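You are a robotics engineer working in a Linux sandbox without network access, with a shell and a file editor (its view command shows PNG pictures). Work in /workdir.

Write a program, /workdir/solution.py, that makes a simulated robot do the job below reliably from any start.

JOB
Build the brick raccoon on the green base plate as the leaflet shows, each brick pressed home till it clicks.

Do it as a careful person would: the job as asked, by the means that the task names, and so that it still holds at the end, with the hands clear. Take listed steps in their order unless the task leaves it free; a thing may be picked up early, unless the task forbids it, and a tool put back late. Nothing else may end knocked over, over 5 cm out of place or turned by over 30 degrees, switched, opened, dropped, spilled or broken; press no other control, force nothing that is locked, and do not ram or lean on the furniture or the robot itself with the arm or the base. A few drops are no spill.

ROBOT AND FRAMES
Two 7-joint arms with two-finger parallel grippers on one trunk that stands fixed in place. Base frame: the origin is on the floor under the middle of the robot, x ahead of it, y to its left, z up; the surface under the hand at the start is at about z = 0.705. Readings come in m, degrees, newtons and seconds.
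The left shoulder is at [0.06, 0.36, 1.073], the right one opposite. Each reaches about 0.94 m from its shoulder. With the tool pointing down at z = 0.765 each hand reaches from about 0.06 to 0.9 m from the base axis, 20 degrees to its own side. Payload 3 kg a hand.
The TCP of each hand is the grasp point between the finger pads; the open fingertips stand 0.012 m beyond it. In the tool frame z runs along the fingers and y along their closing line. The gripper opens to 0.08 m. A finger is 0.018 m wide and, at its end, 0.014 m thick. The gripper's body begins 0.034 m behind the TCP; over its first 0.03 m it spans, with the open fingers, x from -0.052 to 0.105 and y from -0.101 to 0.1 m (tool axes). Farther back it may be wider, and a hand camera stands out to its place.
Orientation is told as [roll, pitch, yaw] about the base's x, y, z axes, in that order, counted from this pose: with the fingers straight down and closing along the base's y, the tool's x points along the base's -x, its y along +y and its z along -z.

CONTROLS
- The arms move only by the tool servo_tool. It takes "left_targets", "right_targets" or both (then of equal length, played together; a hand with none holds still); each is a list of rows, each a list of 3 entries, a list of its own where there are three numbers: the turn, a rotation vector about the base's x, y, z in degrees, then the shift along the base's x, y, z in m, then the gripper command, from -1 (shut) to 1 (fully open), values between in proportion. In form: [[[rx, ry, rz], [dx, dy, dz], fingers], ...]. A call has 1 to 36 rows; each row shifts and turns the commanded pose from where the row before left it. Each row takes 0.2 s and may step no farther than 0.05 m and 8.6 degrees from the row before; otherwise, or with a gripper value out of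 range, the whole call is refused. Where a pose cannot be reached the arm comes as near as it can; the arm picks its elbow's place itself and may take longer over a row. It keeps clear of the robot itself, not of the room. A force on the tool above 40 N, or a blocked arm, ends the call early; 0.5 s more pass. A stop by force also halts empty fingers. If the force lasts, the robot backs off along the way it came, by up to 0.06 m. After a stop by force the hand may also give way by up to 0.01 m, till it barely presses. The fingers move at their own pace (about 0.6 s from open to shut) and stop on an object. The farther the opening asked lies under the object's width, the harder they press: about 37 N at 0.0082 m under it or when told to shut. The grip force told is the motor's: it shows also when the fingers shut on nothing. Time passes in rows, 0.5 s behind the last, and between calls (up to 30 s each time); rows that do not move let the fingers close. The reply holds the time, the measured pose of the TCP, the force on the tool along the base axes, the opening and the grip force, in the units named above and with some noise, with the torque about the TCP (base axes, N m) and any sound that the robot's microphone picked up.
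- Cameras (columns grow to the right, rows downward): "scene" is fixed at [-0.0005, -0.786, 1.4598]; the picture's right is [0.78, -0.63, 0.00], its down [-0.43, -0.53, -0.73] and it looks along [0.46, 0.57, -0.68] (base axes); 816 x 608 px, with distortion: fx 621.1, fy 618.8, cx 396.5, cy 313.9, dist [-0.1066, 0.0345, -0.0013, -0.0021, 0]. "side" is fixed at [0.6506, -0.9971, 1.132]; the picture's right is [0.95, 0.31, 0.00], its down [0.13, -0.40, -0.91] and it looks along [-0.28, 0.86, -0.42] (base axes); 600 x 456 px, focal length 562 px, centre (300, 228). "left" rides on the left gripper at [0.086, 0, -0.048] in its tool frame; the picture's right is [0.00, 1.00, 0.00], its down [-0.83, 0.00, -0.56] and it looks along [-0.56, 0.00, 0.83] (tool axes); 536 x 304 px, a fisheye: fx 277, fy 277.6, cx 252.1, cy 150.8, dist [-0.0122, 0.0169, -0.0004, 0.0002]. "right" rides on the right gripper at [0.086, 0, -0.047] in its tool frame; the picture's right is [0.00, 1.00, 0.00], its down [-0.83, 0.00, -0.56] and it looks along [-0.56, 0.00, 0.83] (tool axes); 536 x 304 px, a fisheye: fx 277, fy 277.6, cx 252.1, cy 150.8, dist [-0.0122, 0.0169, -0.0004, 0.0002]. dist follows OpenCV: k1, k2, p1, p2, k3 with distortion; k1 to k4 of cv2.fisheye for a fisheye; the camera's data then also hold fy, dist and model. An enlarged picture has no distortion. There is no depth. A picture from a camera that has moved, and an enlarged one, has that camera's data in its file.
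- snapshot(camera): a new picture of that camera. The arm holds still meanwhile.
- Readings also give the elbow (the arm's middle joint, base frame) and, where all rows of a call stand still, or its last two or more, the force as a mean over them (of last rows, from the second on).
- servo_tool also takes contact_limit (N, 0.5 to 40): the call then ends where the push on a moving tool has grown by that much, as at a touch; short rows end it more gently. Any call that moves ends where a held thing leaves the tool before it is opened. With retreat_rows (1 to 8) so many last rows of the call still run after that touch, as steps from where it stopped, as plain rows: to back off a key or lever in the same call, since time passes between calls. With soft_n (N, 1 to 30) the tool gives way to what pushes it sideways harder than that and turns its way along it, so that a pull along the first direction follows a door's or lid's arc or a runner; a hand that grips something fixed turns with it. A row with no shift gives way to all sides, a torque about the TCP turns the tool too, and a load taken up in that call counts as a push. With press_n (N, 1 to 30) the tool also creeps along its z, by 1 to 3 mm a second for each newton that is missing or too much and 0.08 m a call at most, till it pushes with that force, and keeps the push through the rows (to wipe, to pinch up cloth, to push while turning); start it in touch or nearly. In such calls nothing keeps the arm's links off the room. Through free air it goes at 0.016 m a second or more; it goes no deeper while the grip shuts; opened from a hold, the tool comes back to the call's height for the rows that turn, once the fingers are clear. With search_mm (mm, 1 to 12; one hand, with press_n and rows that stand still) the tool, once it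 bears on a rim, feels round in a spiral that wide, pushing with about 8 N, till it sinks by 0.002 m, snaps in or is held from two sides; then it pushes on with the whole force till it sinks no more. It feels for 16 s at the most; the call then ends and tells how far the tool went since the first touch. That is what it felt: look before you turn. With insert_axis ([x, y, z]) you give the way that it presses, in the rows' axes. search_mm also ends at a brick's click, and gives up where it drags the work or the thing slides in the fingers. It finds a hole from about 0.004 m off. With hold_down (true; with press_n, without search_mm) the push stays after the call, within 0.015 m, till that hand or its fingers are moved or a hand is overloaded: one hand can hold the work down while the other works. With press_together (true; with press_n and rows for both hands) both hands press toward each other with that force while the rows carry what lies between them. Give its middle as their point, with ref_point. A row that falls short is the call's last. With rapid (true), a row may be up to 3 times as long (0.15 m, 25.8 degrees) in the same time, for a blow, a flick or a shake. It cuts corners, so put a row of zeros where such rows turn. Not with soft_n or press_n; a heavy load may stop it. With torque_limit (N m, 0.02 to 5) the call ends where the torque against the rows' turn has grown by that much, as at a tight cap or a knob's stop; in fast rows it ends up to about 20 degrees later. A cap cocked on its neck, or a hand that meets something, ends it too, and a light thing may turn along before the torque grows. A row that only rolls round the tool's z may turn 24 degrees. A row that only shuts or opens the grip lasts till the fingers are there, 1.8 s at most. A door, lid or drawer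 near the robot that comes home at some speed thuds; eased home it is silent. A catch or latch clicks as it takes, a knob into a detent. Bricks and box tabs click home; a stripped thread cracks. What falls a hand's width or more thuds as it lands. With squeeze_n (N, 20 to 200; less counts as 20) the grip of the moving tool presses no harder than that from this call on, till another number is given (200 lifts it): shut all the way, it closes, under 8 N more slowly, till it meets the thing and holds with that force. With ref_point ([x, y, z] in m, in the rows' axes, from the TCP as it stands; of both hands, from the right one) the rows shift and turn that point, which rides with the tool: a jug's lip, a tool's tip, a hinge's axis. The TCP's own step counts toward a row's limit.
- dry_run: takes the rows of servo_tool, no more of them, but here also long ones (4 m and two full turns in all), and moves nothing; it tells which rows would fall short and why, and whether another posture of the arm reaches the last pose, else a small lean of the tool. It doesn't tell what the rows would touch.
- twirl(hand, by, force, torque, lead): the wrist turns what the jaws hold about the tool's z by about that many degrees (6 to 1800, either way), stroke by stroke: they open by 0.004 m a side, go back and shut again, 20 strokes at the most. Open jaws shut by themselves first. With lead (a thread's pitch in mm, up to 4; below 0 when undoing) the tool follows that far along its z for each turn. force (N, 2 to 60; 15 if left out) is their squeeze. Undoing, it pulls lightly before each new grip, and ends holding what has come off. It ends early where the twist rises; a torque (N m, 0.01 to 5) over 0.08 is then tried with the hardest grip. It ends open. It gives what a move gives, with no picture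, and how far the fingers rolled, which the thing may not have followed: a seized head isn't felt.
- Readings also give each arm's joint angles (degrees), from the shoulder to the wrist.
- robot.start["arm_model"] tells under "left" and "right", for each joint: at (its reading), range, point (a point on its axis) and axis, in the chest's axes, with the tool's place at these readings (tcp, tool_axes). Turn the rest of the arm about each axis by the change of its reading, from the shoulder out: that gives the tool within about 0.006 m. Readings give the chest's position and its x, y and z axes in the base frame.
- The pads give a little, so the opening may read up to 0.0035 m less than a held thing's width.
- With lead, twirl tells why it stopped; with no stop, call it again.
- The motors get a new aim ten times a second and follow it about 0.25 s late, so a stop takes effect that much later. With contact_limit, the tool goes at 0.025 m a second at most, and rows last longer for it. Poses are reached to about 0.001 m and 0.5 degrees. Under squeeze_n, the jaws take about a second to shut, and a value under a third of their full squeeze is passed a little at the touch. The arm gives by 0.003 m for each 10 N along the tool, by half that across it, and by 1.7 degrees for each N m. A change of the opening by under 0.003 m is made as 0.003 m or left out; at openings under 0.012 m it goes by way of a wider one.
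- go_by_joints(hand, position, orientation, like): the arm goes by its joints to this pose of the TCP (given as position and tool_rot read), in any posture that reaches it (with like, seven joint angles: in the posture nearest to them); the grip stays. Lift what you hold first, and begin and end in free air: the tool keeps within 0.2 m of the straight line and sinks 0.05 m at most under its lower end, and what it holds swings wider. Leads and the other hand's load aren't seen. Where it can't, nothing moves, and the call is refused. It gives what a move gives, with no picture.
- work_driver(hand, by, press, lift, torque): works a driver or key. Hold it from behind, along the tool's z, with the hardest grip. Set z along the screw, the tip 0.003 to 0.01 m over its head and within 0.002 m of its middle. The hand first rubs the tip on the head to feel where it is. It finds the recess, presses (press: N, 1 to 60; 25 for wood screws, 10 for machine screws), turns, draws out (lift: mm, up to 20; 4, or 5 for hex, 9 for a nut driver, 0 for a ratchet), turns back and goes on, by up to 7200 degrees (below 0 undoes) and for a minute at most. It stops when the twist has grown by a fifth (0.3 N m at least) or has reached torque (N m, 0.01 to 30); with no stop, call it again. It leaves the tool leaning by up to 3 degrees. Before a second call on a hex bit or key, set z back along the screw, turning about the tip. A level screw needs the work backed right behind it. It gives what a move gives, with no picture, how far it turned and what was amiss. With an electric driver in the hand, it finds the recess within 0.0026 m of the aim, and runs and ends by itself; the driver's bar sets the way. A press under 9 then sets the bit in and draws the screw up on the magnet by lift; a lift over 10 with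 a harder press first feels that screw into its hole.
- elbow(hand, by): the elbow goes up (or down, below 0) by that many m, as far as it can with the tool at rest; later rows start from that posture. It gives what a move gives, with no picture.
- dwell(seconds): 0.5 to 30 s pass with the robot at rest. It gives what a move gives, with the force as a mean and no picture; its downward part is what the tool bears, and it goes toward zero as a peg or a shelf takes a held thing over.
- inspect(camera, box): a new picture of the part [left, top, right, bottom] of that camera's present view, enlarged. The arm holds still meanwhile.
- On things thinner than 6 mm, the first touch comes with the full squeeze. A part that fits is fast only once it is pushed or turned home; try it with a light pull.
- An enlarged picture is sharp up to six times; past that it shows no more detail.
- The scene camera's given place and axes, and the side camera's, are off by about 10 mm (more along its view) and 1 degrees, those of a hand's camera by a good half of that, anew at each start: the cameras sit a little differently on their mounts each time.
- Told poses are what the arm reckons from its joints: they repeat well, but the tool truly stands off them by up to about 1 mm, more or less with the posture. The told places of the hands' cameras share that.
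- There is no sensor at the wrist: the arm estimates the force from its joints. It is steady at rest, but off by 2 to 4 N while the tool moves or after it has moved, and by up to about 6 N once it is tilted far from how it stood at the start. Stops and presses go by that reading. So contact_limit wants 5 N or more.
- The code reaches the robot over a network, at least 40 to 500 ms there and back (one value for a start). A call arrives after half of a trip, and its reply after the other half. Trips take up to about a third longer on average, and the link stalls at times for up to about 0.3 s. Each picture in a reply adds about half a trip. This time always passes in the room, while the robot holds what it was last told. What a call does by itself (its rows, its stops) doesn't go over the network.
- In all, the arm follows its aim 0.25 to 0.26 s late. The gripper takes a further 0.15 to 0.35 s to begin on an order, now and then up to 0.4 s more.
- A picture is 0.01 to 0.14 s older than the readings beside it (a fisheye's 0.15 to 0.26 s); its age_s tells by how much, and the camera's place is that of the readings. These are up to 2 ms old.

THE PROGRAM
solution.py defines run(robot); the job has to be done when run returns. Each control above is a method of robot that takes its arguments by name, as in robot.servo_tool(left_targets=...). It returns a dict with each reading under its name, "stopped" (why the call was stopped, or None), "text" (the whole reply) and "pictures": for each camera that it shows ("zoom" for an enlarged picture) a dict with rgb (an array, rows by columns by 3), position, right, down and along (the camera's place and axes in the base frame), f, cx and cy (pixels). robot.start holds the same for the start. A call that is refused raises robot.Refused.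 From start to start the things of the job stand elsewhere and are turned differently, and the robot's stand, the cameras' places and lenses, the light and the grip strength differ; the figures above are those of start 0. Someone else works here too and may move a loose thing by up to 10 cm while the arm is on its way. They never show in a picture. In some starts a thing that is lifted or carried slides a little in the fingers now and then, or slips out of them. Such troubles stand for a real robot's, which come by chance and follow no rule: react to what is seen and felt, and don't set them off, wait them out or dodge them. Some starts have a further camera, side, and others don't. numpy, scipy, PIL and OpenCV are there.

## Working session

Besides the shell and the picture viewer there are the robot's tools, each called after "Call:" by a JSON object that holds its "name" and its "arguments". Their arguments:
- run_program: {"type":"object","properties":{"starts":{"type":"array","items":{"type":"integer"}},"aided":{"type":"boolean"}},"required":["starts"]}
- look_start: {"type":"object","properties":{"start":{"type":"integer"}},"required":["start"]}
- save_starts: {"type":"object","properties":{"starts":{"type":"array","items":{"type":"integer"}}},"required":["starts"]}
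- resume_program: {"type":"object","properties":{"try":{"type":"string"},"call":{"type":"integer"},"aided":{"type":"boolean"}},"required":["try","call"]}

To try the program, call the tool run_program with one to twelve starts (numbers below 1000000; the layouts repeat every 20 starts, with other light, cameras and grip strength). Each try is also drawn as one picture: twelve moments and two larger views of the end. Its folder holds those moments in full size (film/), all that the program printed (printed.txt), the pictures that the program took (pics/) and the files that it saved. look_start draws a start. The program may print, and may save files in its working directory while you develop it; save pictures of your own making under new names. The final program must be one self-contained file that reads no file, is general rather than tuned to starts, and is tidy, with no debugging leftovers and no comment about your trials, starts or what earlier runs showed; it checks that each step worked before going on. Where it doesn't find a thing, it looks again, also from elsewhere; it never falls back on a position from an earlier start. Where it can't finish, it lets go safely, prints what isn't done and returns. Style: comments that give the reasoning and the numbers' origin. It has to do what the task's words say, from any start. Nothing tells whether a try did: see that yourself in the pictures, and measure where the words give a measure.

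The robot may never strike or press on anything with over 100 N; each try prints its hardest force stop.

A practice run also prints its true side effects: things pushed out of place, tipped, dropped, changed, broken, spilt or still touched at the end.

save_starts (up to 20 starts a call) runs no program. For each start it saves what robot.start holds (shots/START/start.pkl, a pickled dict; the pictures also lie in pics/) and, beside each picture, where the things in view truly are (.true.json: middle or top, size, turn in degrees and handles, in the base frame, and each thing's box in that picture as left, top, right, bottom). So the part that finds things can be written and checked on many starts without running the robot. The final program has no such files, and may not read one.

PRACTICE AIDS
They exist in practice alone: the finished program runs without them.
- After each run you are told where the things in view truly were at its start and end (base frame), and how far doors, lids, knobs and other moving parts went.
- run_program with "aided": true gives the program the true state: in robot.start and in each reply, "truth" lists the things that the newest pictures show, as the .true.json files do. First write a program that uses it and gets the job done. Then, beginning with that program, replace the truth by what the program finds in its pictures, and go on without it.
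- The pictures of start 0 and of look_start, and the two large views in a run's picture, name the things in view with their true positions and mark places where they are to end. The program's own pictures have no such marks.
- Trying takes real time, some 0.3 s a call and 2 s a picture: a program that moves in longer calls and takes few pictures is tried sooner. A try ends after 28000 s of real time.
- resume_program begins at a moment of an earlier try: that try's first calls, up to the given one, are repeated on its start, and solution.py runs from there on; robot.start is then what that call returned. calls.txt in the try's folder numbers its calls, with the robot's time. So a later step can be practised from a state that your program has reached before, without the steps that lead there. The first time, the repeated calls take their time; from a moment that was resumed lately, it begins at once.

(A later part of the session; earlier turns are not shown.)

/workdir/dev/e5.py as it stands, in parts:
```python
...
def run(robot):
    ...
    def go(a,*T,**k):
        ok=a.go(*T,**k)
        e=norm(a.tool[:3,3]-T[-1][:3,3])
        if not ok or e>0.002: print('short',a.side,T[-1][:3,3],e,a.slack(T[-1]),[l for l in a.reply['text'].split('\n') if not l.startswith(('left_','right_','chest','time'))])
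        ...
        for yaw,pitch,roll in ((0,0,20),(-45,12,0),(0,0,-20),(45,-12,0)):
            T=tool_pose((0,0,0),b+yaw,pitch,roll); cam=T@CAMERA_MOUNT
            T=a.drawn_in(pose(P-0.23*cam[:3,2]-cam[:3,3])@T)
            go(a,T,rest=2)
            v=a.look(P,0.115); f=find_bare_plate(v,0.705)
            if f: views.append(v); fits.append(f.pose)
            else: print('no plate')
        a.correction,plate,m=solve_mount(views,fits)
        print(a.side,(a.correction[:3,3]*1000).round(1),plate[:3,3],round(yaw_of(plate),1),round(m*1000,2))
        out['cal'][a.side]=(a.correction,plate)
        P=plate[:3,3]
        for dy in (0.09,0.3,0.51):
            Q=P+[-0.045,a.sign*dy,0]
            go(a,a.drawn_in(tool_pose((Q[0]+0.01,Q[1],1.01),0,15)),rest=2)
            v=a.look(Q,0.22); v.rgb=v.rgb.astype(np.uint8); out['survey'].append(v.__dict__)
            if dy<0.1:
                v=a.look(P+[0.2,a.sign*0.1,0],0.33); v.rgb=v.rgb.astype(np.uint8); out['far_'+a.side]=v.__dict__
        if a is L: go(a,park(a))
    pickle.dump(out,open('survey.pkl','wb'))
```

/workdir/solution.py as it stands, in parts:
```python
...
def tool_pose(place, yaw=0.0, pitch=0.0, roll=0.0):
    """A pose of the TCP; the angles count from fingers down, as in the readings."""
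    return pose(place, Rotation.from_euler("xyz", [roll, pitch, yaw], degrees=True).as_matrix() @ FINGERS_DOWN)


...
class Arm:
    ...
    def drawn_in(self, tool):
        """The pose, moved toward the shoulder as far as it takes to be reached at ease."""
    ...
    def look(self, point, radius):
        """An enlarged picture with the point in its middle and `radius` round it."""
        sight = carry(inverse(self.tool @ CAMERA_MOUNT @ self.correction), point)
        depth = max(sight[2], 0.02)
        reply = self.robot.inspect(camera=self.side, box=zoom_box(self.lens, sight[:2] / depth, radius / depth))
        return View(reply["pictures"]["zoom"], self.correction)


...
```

View /workdir/view/m.png

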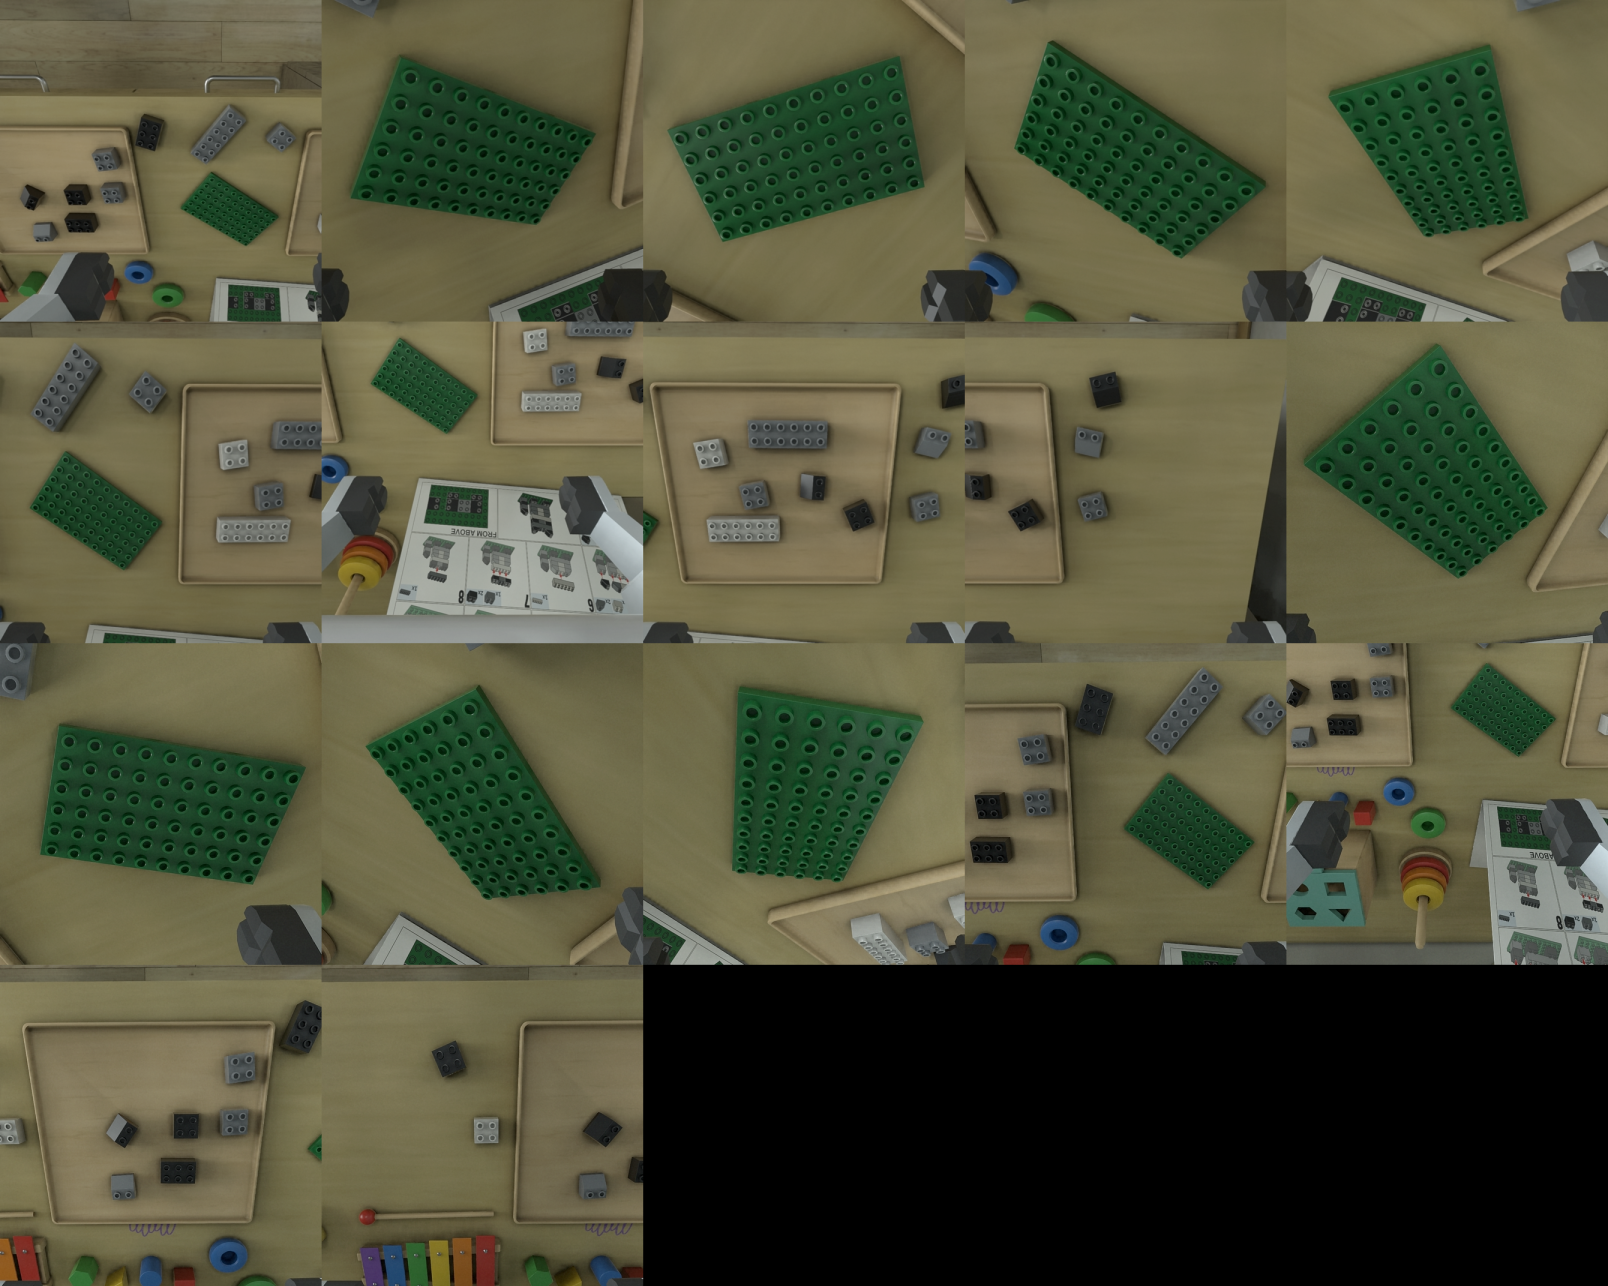

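```bash
cd /workdir; python3 - <<'EOF'
p='dev/e5.py'; s=open(p).read()
s=s.replace("Q=P+[-0.045,a.sign*dy,0]","Q=P+[-0.06,a.sign*dy,0]").replace("(Q[0]+0.01,Q[1],1.01),0,15)","(Q[0]+0.02,Q[1],1.01),0,20)")
s=s.replace('''            if dy<0.1:
                v=a.look(P+[0.2,a.sign*0.1,0],0.33); v.rgb=v.rgb.astype(np.uint8); out['far_'+a.side]=v.__dict__
''','')
s=s.replace('''        if a is L: go(a,park(a))''','''        go(a,a.drawn_in(tool_pose((P[0]+0.02,P[1]+a.sign*0.25,1.05),0,0)),rest=2)
        v=a.look(P+[0.15,a.sign*0.25,0],0.33); v.rgb=v.rgb.astype(np.uint8); out['far_'+a.side]=v.__dict__
        if a is L: go(a,park(a))''')
s=s.replace("print(a.side,(a.corr","(a.side,(a.corr").replace("pickle.dump(out","out['truth']=robot.start['truth'];pickle.dump(out")
open(p,'w').write(s)
EOF
cat src/*.py dev/e5.py > solution.py
```

```text
(no output)
```

Call:
{"name": "run_program", "arguments": {"starts": [1,2,3,4,5,6,7,8,9], "aided": true}}

```text
start 1: the program ran to its end; ended at 57 s after 36 calls; force stops 0; side effects: none; picture: runs/010_start1/film.png
truly, at the start (base frame, m): green base plate middle [0.648, 0.028, 0.71], turned -74.0 degrees; black two-by-three brick middle [0.64, -0.253, 0.722], turned -91.0 degrees; black two-by-three brick middle [0.5, -0.054, 0.717], turned 29.0 degrees; grey two-by-two brick middle [0.579, 0.271, 0.722], turned 87.0 degrees; grey two-by-six brick middle [0.487, -0.248, 0.722], turned -90.0 degrees; black two-by-two brick middle [0.632, 0.474, 0.717], turned -161.0 degrees; grey two-by-two brick middle [0.655, 0.396, 0.722], turned 97.0 degrees; white two-by-two brick middle [0.649, -0.406, 0.722], turned -102.0 degrees; grey two-by-two brick middle [0.431, -0.167, 0.717], turned -85.0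 degrees; grey two-by-two brick middle [0.585, -0.167, 0.722], turned 164.0 degrees; grey two-by-two sloped brick middle [0.566, 0.41, 0.722], turned -148.0 degrees; white two-by-two brick middle [0.577, 0.21, 0.722], turned 89.0 degrees; grey two-by-two sloped brick middle [0.625, -0.102, 0.717], turned -10.0 degrees; black two-by-two sloped brick middle [0.573, -0.309, 0.722], turned 94.0 degrees; white two-by-six brick middle [0.642, 0.241, 0.722], turned -89.0 degrees; black two-by-two brick middle [0.464, -0.516, 0.717], turned -119.0 degrees
truly, at the end (base frame, m): green base plate middle [0.648, 0.028, 0.71], turned -74.0 degrees; black two-by-three brick middle [0.64, -0.253, 0.722], turned -91.0 degrees; black two-by-three brick middle [0.5, -0.054, 0.717], turned 29.0 degrees; grey two-by-two brick middle [0.579, 0.271, 0.722], turned 87.0 degrees; grey two-by-six brick middle [0.487, -0.248, 0.722], turned -90.0 degrees; black two-by-two brick middle [0.632, 0.474, 0.717], turned -161.0 degrees; grey two-by-two brick middle [0.655, 0.396, 0.722], turned 97.0 degrees; white two-by-two brick middle [0.649, -0.406, 0.722], turned -102.0 degrees; grey two-by-two brick middle [0.431, -0.167, 0.717], turned -85.0 degrees; grey two-by-two brick middle [0.585, -0.167, 0.722], turned 164.0 degrees; grey two-by-two sloped brick middle [0.566, 0.41, 0.722], turned -148.0 degrees; white two-by-two brick middle [0.577, 0.21, 0.722], turned 89.0 degrees; grey two-by-two sloped brick middle [0.625, -0.102, 0.717], turned -10.0 degrees; black two-by-two sloped brick middle [0.573, -0.309, 0.722], turned 94.0 degrees; white two-by-six brick middle [0.642, 0.241, 0.722], turned -89.0 degrees; black two-by-two brick middle [0.464, -0.516, 0.717], turned -119.0 degrees

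start 2: the program ran to its end; ended at 58 s after 36 calls; force stops 0; side effects: none; picture: runs/010_start2/film.png
truly, at the start (base frame, m): green base plate middle [0.581, -0.023, 0.71], turned -100.0 degrees; black two-by-three brick middle [0.582, -0.302, 0.722], turned -177.0 degrees; black two-by-three brick middle [0.475, -0.088, 0.717], turned 176.0 degrees; grey two-by-two brick middle [0.529, 0.271, 0.722], turned 87.0 degrees; grey two-by-six brick middle [0.461, -0.214, 0.722], turned 89.0 degrees; black two-by-two brick middle [0.433, 0.484, 0.717], turned 154.0 degrees; grey two-by-two brick middle [0.413, 0.069, 0.717], turned 54.0 degrees; white two-by-two brick middle [0.455, -0.314, 0.722], turned 27.0 degrees; grey two-by-two brick middle [0.605, -0.192, 0.722], turned 39.0 degrees; grey two-by-two brick middle [0.388, -0.037, 0.717], turned 89.0 degrees; grey two-by-two sloped brick middle [0.579, 0.409, 0.722], turned -22.0 degrees; white two-by-two brick middle [0.527, 0.21, 0.722], turned 89.0 degrees; grey two-by-two sloped brick middle [0.476, -0.478, 0.717], turned -108.0 degrees; black two-by-two sloped brick middle [0.523, -0.309, 0.722], turned 94.0 degrees; white two-by-six brick middle [0.592, 0.241, 0.722], turned -89.0 degrees; black two-by-two brick middle [0.576, -0.42, 0.722], turned 0.0 degrees
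truly, at the end (base frame, m): green base plate middle [0.581, -0.023, 0.71], turned -100.0 degrees; black two-by-three brick middle [0.582, -0.302, 0.722], turned -177.0 degrees; black two-by-three brick middle [0.475, -0.088, 0.717], turned 176.0 degrees; grey two-by-two brick middle [0.529, 0.271, 0.722], turned 87.0 degrees; grey two-by-six brick middle [0.461, -0.214, 0.722], turned 89.0 degrees; black two-by-two brick middle [0.433, 0.484, 0.717], turned 154.0 degrees; grey two-by-two brick middle [0.413, 0.069, 0.717], turned 54.0 degrees; white two-by-two brick middle [0.455, -0.314, 0.722], turned 27.0 degrees; grey two-by-two brick middle [0.605, -0.192, 0.722], turned 39.0 degrees; grey two-by-two brick middle [0.388, -0.037, 0.717], turned 89.0 degrees; grey two-by-two sloped brick middle [0.579, 0.409, 0.722], turned -22.0 degrees; white two-by-two brick middle [0.527, 0.21, 0.722], turned 89.0 degrees; grey two-by-two sloped brick middle [0.476, -0.478, 0.717], turned -108.0 degrees; black two-by-two sloped brick middle [0.523, -0.309, 0.722], turned 94.0 degrees; white two-by-six brick middle [0.592, 0.241, 0.722], turned -89.0 degrees; black two-by-two brick middle [0.576, -0.42, 0.722], turned 0.0 degrees
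short left [0.5412 0.4872 1.01  ] 0.0021130937093114927 0.21000434677930346 ["left joints allow a turn about the tool's z of: [190.0, -130.0]"]

start 3: the program ran to its end; ended at 63 s after 36 calls; force stops 0; side effects: none; picture: runs/010_start3/film.png
truly, at the start (base frame, m): green base plate middle [0.691, -0.015, 0.71], turned -140.0 degrees; black two-by-three brick middle [0.66, -0.249, 0.722], turned 86.0 degrees; black two-by-three brick middle [0.536, -0.382, 0.722], turned 31.0 degrees; grey two-by-two brick middle [0.629, 0.271, 0.722], turned 87.0 degrees; grey two-by-six brick middle [0.541, -0.216, 0.722], turned 88.0 degrees; black two-by-two brick middle [0.713, 0.402, 0.722], turned -49.0 degrees; grey two-by-two brick middle [0.559, 0.405, 0.722], turned 12.0 degrees; white two-by-two brick middle [0.603, -0.4, 0.722], turned 83.0 degrees; grey two-by-two brick middle [0.593, -0.196, 0.722], turned -34.0 degrees; grey two-by-two brick middle [0.557, -0.001, 0.717], turned 51.0 degrees; grey two-by-two sloped brick middle [0.654, 0.504, 0.717], turned -163.0 degrees; white two-by-two brick middle [0.527, 0.064, 0.717], turned 20.0 degrees; grey two-by-two sloped brick middle [0.656, -0.189, 0.722], turned -50.0 degrees; black two-by-two sloped brick middle [0.602, -0.312, 0.722], turned 93.0 degrees; white two-by-six brick middle [0.692, 0.241, 0.722], turned -89.0 degrees; black two-by-two brick middle [0.664, -0.388, 0.722], turned -110.0 degrees
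truly, at the end (base frame, m): green base plate middle [0.691, -0.015, 0.71], turned -140.0 degrees; black two-by-three brick middle [0.66, -0.249, 0.722], turned 86.0 degrees; black two-by-three brick middle [0.536, -0.382, 0.722], turned 31.0 degrees; grey two-by-two brick middle [0.629, 0.271, 0.722], turned 87.0 degrees; grey two-by-six brick middle [0.541, -0.216, 0.722], turned 88.0 degrees; black two-by-two brick middle [0.713, 0.402, 0.722], turned -49.0 degrees; grey two-by-two brick middle [0.559, 0.405, 0.722], turned 12.0 degrees; white two-by-two brick middle [0.603, -0.4, 0.722], turned 83.0 degrees; grey two-by-two brick middle [0.593, -0.196, 0.722], turned -34.0 degrees; grey two-by-two brick middle [0.557, -0.001, 0.717], turned 51.0 degrees; grey two-by-two sloped brick middle [0.654, 0.504, 0.717], turned -163.0 degrees; white two-by-two brick middle [0.527, 0.064, 0.717], turned 20.0 degrees; grey two-by-two sloped brick middle [0.656, -0.189, 0.722], turned -50.0 degrees; black two-by-two sloped brick middle [0.602, -0.312, 0.722], turned 93.0 degrees; white two-by-six brick middle [0.692, 0.241, 0.722], turned -89.0 degrees; black two-by-two brick middle [0.664, -0.388, 0.722], turned -110.0 degrees

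start 4: the program ran to its end; ended at 60 s after 36 calls; force stops 0; side effects: none; picture: runs/010_start4/film.png
truly, at the start (base frame, m): green base plate middle [0.664, -0.033, 0.71], turned -90.0 degrees; black two-by-three brick middle [0.69, -0.253, 0.722], turned -91.0 degrees; black two-by-three brick middle [0.562, -0.356, 0.722], turned -55.0 degrees; grey two-by-two brick middle [0.643, 0.257, 0.722], turned 87.0 degrees; grey two-by-six brick middle [0.561, -0.214, 0.722], turned 89.0 degrees; black two-by-two brick middle [0.498, 0.471, 0.717], turned -79.0 degrees; grey two-by-two brick middle [0.713, 0.488, 0.717], turned 9.0 degrees; white two-by-two brick middle [0.489, -0.452, 0.717], turned 32.0 degrees; grey two-by-two brick middle [0.685, -0.178, 0.722], turned 106.0 degrees; grey two-by-two brick middle [0.714, -0.399, 0.722], turned 54.0 degrees; grey two-by-two sloped brick middle [0.482, 0.229, 0.717], turned 24.0 degrees; white two-by-two brick middle [0.552, -0.065, 0.717], turned 67.0 degrees; grey two-by-two sloped brick middle [0.639, -0.51, 0.717], turned -28.0 degrees; black two-by-two sloped brick middle [0.621, -0.32, 0.722], turned -99.0 degrees; white two-by-six brick middle [0.706, 0.227, 0.722], turned -89.0 degrees; black two-by-two brick middle [0.692, -0.324, 0.722], turned 90.0 degrees
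truly, at the end (base frame, m): green base plate middle [0.664, -0.033, 0.71], turned -90.0 degrees; black two-by-three brick middle [0.69, -0.253, 0.722], turned -91.0 degrees; black two-by-three brick middle [0.562, -0.356, 0.722], turned -55.0 degrees; grey two-by-two brick middle [0.643, 0.257, 0.722], turned 87.0 degrees; grey two-by-six brick middle [0.561, -0.214, 0.722], turned 89.0 degrees; black two-by-two brick middle [0.498, 0.471, 0.717], turned -79.0 degrees; grey two-by-two brick middle [0.713, 0.488, 0.717], turned 9.0 degrees; white two-by-two brick middle [0.489, -0.452, 0.717], turned 32.0 degrees; grey two-by-two brick middle [0.685, -0.178, 0.722], turned 106.0 degrees; grey two-by-two brick middle [0.714, -0.399, 0.722], turned 54.0 degrees; grey two-by-two sloped brick middle [0.482, 0.229, 0.717], turned 24.0 degrees; white two-by-two brick middle [0.552, -0.065, 0.717], turned 67.0 degrees; grey two-by-two sloped brick middle [0.639, -0.51, 0.717], turned -28.0 degrees; black two-by-two sloped brick middle [0.621, -0.32, 0.722], turned -99.0 degrees; white two-by-six brick middle [0.706, 0.227, 0.722], turned -89.0 degrees; black two-by-two brick middle [0.692, -0.324, 0.722], turned 90.0 degrees

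start 5: the program ran to its end; ended at 68 s after 36 calls; force stops 0; side effects: none; picture: runs/010_start5/film.png
truly, at the start (base frame, m): green base plate middle [0.543, -0.053, 0.71], turned -156.0 degrees; black two-by-three brick middle [0.54, -0.303, 0.722], turned -91.0 degrees; black two-by-three brick middle [0.414, -0.369, 0.722], turned 91.0 degrees; grey two-by-two brick middle [0.479, 0.221, 0.722], turned 87.0 degrees; grey two-by-six brick middle [0.375, -0.011, 0.717], turned 120.0 degrees; black two-by-two brick middle [0.454, 0.471, 0.717], turned -123.0 degrees; grey two-by-two brick middle [0.393, 0.443, 0.717], turned -52.0 degrees; white two-by-two brick middle [0.433, -0.553, 0.717], turned 10.0 degrees; grey two-by-two brick middle [0.472, -0.231, 0.722], turned -87.0 degrees; grey two-by-two brick middle [0.397, -0.141, 0.717], turned 149.0 degrees; grey two-by-two sloped brick middle [0.47, 0.343, 0.722], turned 135.0 degrees; white two-by-two brick middle [0.558, 0.273, 0.722], turned -103.0 degrees; grey two-by-two sloped brick middle [0.536, -0.461, 0.722], turned 48.0 degrees; black two-by-two sloped brick middle [0.473, -0.359, 0.722], turned 94.0 degrees; white two-by-six brick middle [0.542, 0.191, 0.722], turned -89.0 degrees; black two-by-two brick middle [0.502, -0.167, 0.717], turned 50.0 degrees
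truly, at the end (base frame, m): green base plate middle [0.543, -0.053, 0.71], turned -156.0 degrees; black two-by-three brick middle [0.54, -0.303, 0.722], turned -91.0 degrees; black two-by-three brick middle [0.414, -0.369, 0.722], turned 91.0 degrees; grey two-by-two brick middle [0.479, 0.221, 0.722], turned 87.0 degrees; grey two-by-six brick middle [0.375, -0.011, 0.717], turned 120.0 degrees; black two-by-two brick middle [0.454, 0.471, 0.717], turned -123.0 degrees; grey two-by-two brick middle [0.393, 0.443, 0.717], turned -52.0 degrees; white two-by-two brick middle [0.433, -0.553, 0.717], turned 10.0 degrees; grey two-by-two brick middle [0.472, -0.231, 0.722], turned -87.0 degrees; grey two-by-two brick middle [0.397, -0.141, 0.717], turned 149.0 degrees; grey two-by-two sloped brick middle [0.47, 0.343, 0.722], turned 135.0 degrees; white two-by-two brick middle [0.558, 0.273, 0.722], turned -103.0 degrees; grey two-by-two sloped brick middle [0.536, -0.461, 0.722], turned 48.0 degrees; black two-by-two sloped brick middle [0.473, -0.359, 0.722], turned 94.0 degrees; white two-by-six brick middle [0.542, 0.191, 0.722], turned -89.0 degrees; black two-by-two brick middle [0.502, -0.167, 0.717], turned 50.0 degrees

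start 6: the program ran to its end; ended at 55 s after 36 calls; force stops 0; side effects: none; picture: runs/010_start6/film.png
truly, at the start (base frame, m): green base plate middle [0.512, 0.011, 0.71], turned -95.0 degrees; black two-by-three brick middle [0.54, -0.253, 0.722], turned -91.0 degrees; black two-by-three brick middle [0.414, -0.319, 0.722], turned 91.0 degrees; grey two-by-two brick middle [0.479, 0.271, 0.722], turned 87.0 degrees; grey two-by-six brick middle [0.411, -0.214, 0.722], turned 89.0 degrees; black two-by-two brick middle [0.547, 0.333, 0.722], turned -91.0 degrees; grey two-by-two brick middle [0.554, 0.508, 0.717], turned -92.0 degrees; white two-by-two brick middle [0.396, -0.106, 0.717], turned -4.0 degrees; grey two-by-two brick middle [0.547, -0.111, 0.717], turned -117.0 degrees; grey two-by-two brick middle [0.401, -0.018, 0.717], turned -20.0 degrees; grey two-by-two sloped brick middle [0.396, 0.518, 0.717], turned -77.0 degrees; white two-by-two brick middle [0.394, 0.04, 0.717], turned 109.0 degrees; grey two-by-two sloped brick middle [0.57, -0.39, 0.722], turned 23.0 degrees; black two-by-two sloped brick middle [0.513, -0.317, 0.722], turned 6.0 degrees; white two-by-six brick middle [0.542, 0.241, 0.722], turned -89.0 degrees; black two-by-two brick middle [0.476, -0.395, 0.722], turned -100.0 degrees
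truly, at the end (base frame, m): green base plate middle [0.512, 0.011, 0.71], turned -95.0 degrees; black two-by-three brick middle [0.54, -0.253, 0.722], turned -91.0 degrees; black two-by-three brick middle [0.414, -0.319, 0.722], turned 91.0 degrees; grey two-by-two brick middle [0.479, 0.271, 0.722], turned 87.0 degrees; grey two-by-six brick middle [0.411, -0.214, 0.722], turned 89.0 degrees; black two-by-two brick middle [0.547, 0.333, 0.722], turned -91.0 degrees; grey two-by-two brick middle [0.554, 0.508, 0.717], turned -92.0 degrees; white two-by-two brick middle [0.396, -0.106, 0.717], turned -4.0 degrees; grey two-by-two brick middle [0.547, -0.111, 0.717], turned -117.0 degrees; grey two-by-two brick middle [0.401, -0.018, 0.717], turned -20.0 degrees; grey two-by-two sloped brick middle [0.396, 0.518, 0.717], turned -77.0 degrees; white two-by-two brick middle [0.394, 0.04, 0.717], turned 109.0 degrees; grey two-by-two sloped brick middle [0.57, -0.39, 0.722], turned 23.0 degrees; black two-by-two sloped brick middle [0.513, -0.317, 0.722], turned 6.0 degrees; white two-by-six brick middle [0.542, 0.241, 0.722], turned -89.0 degrees; black two-by-two brick middle [0.476, -0.395, 0.722], turned -100.0 degrees

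start 7: the program ran to its end; ended at 58 s after 36 calls; force stops 0; side effects: none; picture: runs/010_start7/film.png
truly, at the start (base frame, m): green base plate middle [0.656, 0.107, 0.71], turned -10.0 degrees; black two-by-three brick middle [0.628, -0.2, 0.722], turned 140.0 degrees; black two-by-three brick middle [0.481, -0.215, 0.722], turned 102.0 degrees; grey two-by-two brick middle [0.579, 0.371, 0.722], turned 87.0 degrees; grey two-by-six brick middle [0.538, -0.077, 0.722], turned 178.0 degrees; black two-by-two brick middle [0.649, 0.633, 0.717], turned 177.0 degrees; grey two-by-two brick middle [0.488, 0.599, 0.717], turned -152.0 degrees; white two-by-two brick middle [0.665, -0.298, 0.722], turned 176.0 degrees; grey two-by-two brick middle [0.436, 0.061, 0.717], turned 147.0 degrees; grey two-by-two brick middle [0.648, 0.006, 0.717], turned 21.0 degrees; grey two-by-two sloped brick middle [0.496, 0.519, 0.722], turned -176.0 degrees; white two-by-two brick middle [0.431, 0.434, 0.717], turned 79.0 degrees; grey two-by-two sloped brick middle [0.432, -0.284, 0.717], turned 113.0 degrees; black two-by-two sloped brick middle [0.557, -0.242, 0.722], turned -77.0 degrees; white two-by-six brick middle [0.642, 0.341, 0.722], turned -89.0 degrees; black two-by-two brick middle [0.499, 0.119, 0.717], turned -122.0 degrees
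truly, at the end (base frame, m): green base plate middle [0.656, 0.107, 0.71], turned -10.0 degrees; black two-by-three brick middle [0.628, -0.2, 0.722], turned 140.0 degrees; black two-by-three brick middle [0.481, -0.215, 0.722], turned 102.0 degrees; grey two-by-two brick middle [0.579, 0.371, 0.722], turned 87.0 degrees; grey two-by-six brick middle [0.538, -0.077, 0.722], turned 178.0 degrees; black two-by-two brick middle [0.649, 0.633, 0.717], turned 177.0 degrees; grey two-by-two brick middle [0.488, 0.599, 0.717], turned -152.0 degrees; white two-by-two brick middle [0.665, -0.298, 0.722], turned 176.0 degrees; grey two-by-two brick middle [0.436, 0.061, 0.717], turned 147.0 degrees; grey two-by-two brick middle [0.648, 0.006, 0.717], turned 21.0 degrees; grey two-by-two sloped brick middle [0.496, 0.519, 0.722], turned -176.0 degrees; white two-by-two brick middle [0.431, 0.434, 0.717], turned 79.0 degrees; grey two-by-two sloped brick middle [0.432, -0.284, 0.717], turned 113.0 degrees; black two-by-two sloped brick middle [0.557, -0.242, 0.722], turned -77.0 degrees; white two-by-six brick middle [0.642, 0.341, 0.722], turned -89.0 degrees; black two-by-two brick middle [0.499, 0.119, 0.717], turned -122.0 degrees

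start 8: the program ran to its end; ended at 75 s after 36 calls; force stops 0; side effects: none; picture: runs/010_start8/film.png
truly, at the start (base frame, m): green base plate middle [0.511, 0.062, 0.71], turned -76.0 degrees; black two-by-three brick middle [0.54, -0.203, 0.722], turned -91.0 degrees; black two-by-three brick middle [0.403, -0.137, 0.722], turned 178.0 degrees; grey two-by-two brick middle [0.479, 0.321, 0.722], turned 87.0 degrees; grey two-by-six brick middle [0.383, 0.0, 0.717], turned 60.0 degrees; black two-by-two brick middle [0.336, 0.267, 0.717], turned -151.0 degrees; grey two-by-two brick middle [0.474, 0.565, 0.717], turned 56.0 degrees; white two-by-two brick middle [0.426, -0.352, 0.722], turned -23.0 degrees; grey two-by-two brick middle [0.547, -0.064, 0.717], turned 64.0 degrees; grey two-by-two brick middle [0.399, -0.475, 0.717], turned -121.0 degrees; grey two-by-two sloped brick middle [0.478, 0.249, 0.722], turned -157.0 degrees; white two-by-two brick middle [0.358, 0.1, 0.717], turned 121.0 degrees; grey two-by-two sloped brick middle [0.335, -0.193, 0.717], turned -86.0 degrees; black two-by-two sloped brick middle [0.473, -0.259, 0.722], turned 94.0 degrees; white two-by-six brick middle [0.542, 0.291, 0.722], turned -89.0 degrees; black two-by-two brick middle [0.542, -0.274, 0.722], turned 90.0 degrees
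truly, at the end (base frame, m): green base plate middle [0.511, 0.062, 0.71], turned -76.0 degrees; black two-by-three brick middle [0.54, -0.203, 0.722], turned -91.0 degrees; black two-by-three brick middle [0.403, -0.137, 0.722], turned 178.0 degrees; grey two-by-two brick middle [0.479, 0.321, 0.722], turned 87.0 degrees; grey two-by-six brick middle [0.383, 0.0, 0.717], turned 60.0 degrees; black two-by-two brick middle [0.336, 0.267, 0.717], turned -151.0 degrees; grey two-by-two brick middle [0.474, 0.565, 0.717], turned 56.0 degrees; white two-by-two brick middle [0.426, -0.352, 0.722], turned -23.0 degrees; grey two-by-two brick middle [0.547, -0.064, 0.717], turned 64.0 degrees; grey two-by-two brick middle [0.399, -0.475, 0.717], turned -121.0 degrees; grey two-by-two sloped brick middle [0.478, 0.249, 0.722], turned -157.0 degrees; white two-by-two brick middle [0.358, 0.1, 0.717], turned 121.0 degrees; grey two-by-two sloped brick middle [0.335, -0.193, 0.717], turned -86.0 degrees; black two-by-two sloped brick middle [0.473, -0.259, 0.722], turned 94.0 degrees; white two-by-six brick middle [0.542, 0.291, 0.722], turned -89.0 degrees; black two-by-two brick middle [0.542, -0.274, 0.722], turned 90.0 degrees
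short left [0.42 0.5  1.05] 0.002051828452868385 0.3687937592137904 ["left joints allow a turn about the tool's z of: [240.0, -140.0]"]
short right [0.4887 0.0005 0.8393] 0.002180779886311463 0.26316809839181493 ["right joints allow a turn about the tool's z of: [140.0, -260.0]"]
short right [0.4529 0.0913 0.8393] 0.0023134393562494553 0.17129039115183198 ["right joints allow a turn about the tool's z of: [120.0, -270.0]"]
short right [ 0.4706 -0.4479  1.01  ] 0.0021877752204921205 0.28200668877413465 ["right joints allow a turn about the tool's z of: [120.0, -200.0]"]

start 9: the program ran to its end; ended at 64 s after 36 calls; force stops 0; side effects: none; picture: runs/010_start9/film.png
truly, at the start (base frame, m): green base plate middle [0.679, 0.081, 0.71], turned -11.0 degrees; black two-by-three brick middle [0.74, -0.203, 0.722], turned -91.0 degrees; black two-by-three brick middle [0.688, -0.346, 0.722], turned -65.0 degrees; grey two-by-two brick middle [0.679, 0.321, 0.722], turned 87.0 degrees; grey two-by-six brick middle [0.719, -0.127, 0.722], turned 0.0 degrees; black two-by-two brick middle [0.677, 0.448, 0.722], turned -148.0 degrees; grey two-by-two brick middle [0.728, 0.541, 0.717], turned -76.0 degrees; white two-by-two brick middle [0.752, -0.348, 0.722], turned 123.0 degrees; grey two-by-two brick middle [0.604, -0.043, 0.717], turned 1.0 degrees; grey two-by-two brick middle [0.715, -0.043, 0.717], turned 46.0 degrees; grey two-by-two sloped brick middle [0.614, 0.451, 0.722], turned 90.0 degrees; white two-by-two brick middle [0.553, 0.041, 0.717], turned 106.0 degrees; grey two-by-two sloped brick middle [0.538, -0.296, 0.717], turned 90.0 degrees; black two-by-two sloped brick middle [0.693, -0.269, 0.722], turned 158.0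 degrees; white two-by-six brick middle [0.743, 0.304, 0.722], turned 79.0 degrees; black two-by-two brick middle [0.547, -0.016, 0.717], turned -90.0 degrees
truly, at the end (base frame, m): green base plate middle [0.679, 0.081, 0.71], turned -11.0 degrees; black two-by-three brick middle [0.74, -0.203, 0.722], turned -91.0 degrees; black two-by-three brick middle [0.688, -0.346, 0.722], turned -65.0 degrees; grey two-by-two brick middle [0.679, 0.321, 0.722], turned 87.0 degrees; grey two-by-six brick middle [0.719, -0.127, 0.722], turned 0.0 degrees; black two-by-two brick middle [0.677, 0.448, 0.722], turned -148.0 degrees; grey two-by-two brick middle [0.728, 0.541, 0.717], turned -76.0 degrees; white two-by-two brick middle [0.752, -0.348, 0.722], turned 123.0 degrees; grey two-by-two brick middle [0.604, -0.043, 0.717], turned 1.0 degrees; grey two-by-two brick middle [0.715, -0.043, 0.717], turned 46.0 degrees; grey two-by-two sloped brick middle [0.614, 0.451, 0.722], turned 90.0 degrees; white two-by-two brick middle [0.553, 0.041, 0.717], turned 106.0 degrees; grey two-by-two sloped brick middle [0.538, -0.296, 0.717], turned 90.0 degrees; black two-by-two sloped brick middle [0.693, -0.269, 0.722], turned 158.0 degrees; white two-by-six brick middle [0.743, 0.304, 0.722], turned 79.0 degrees; black two-by-two brick middle [0.547, -0.016, 0.717], turned -90.0 degrees
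```

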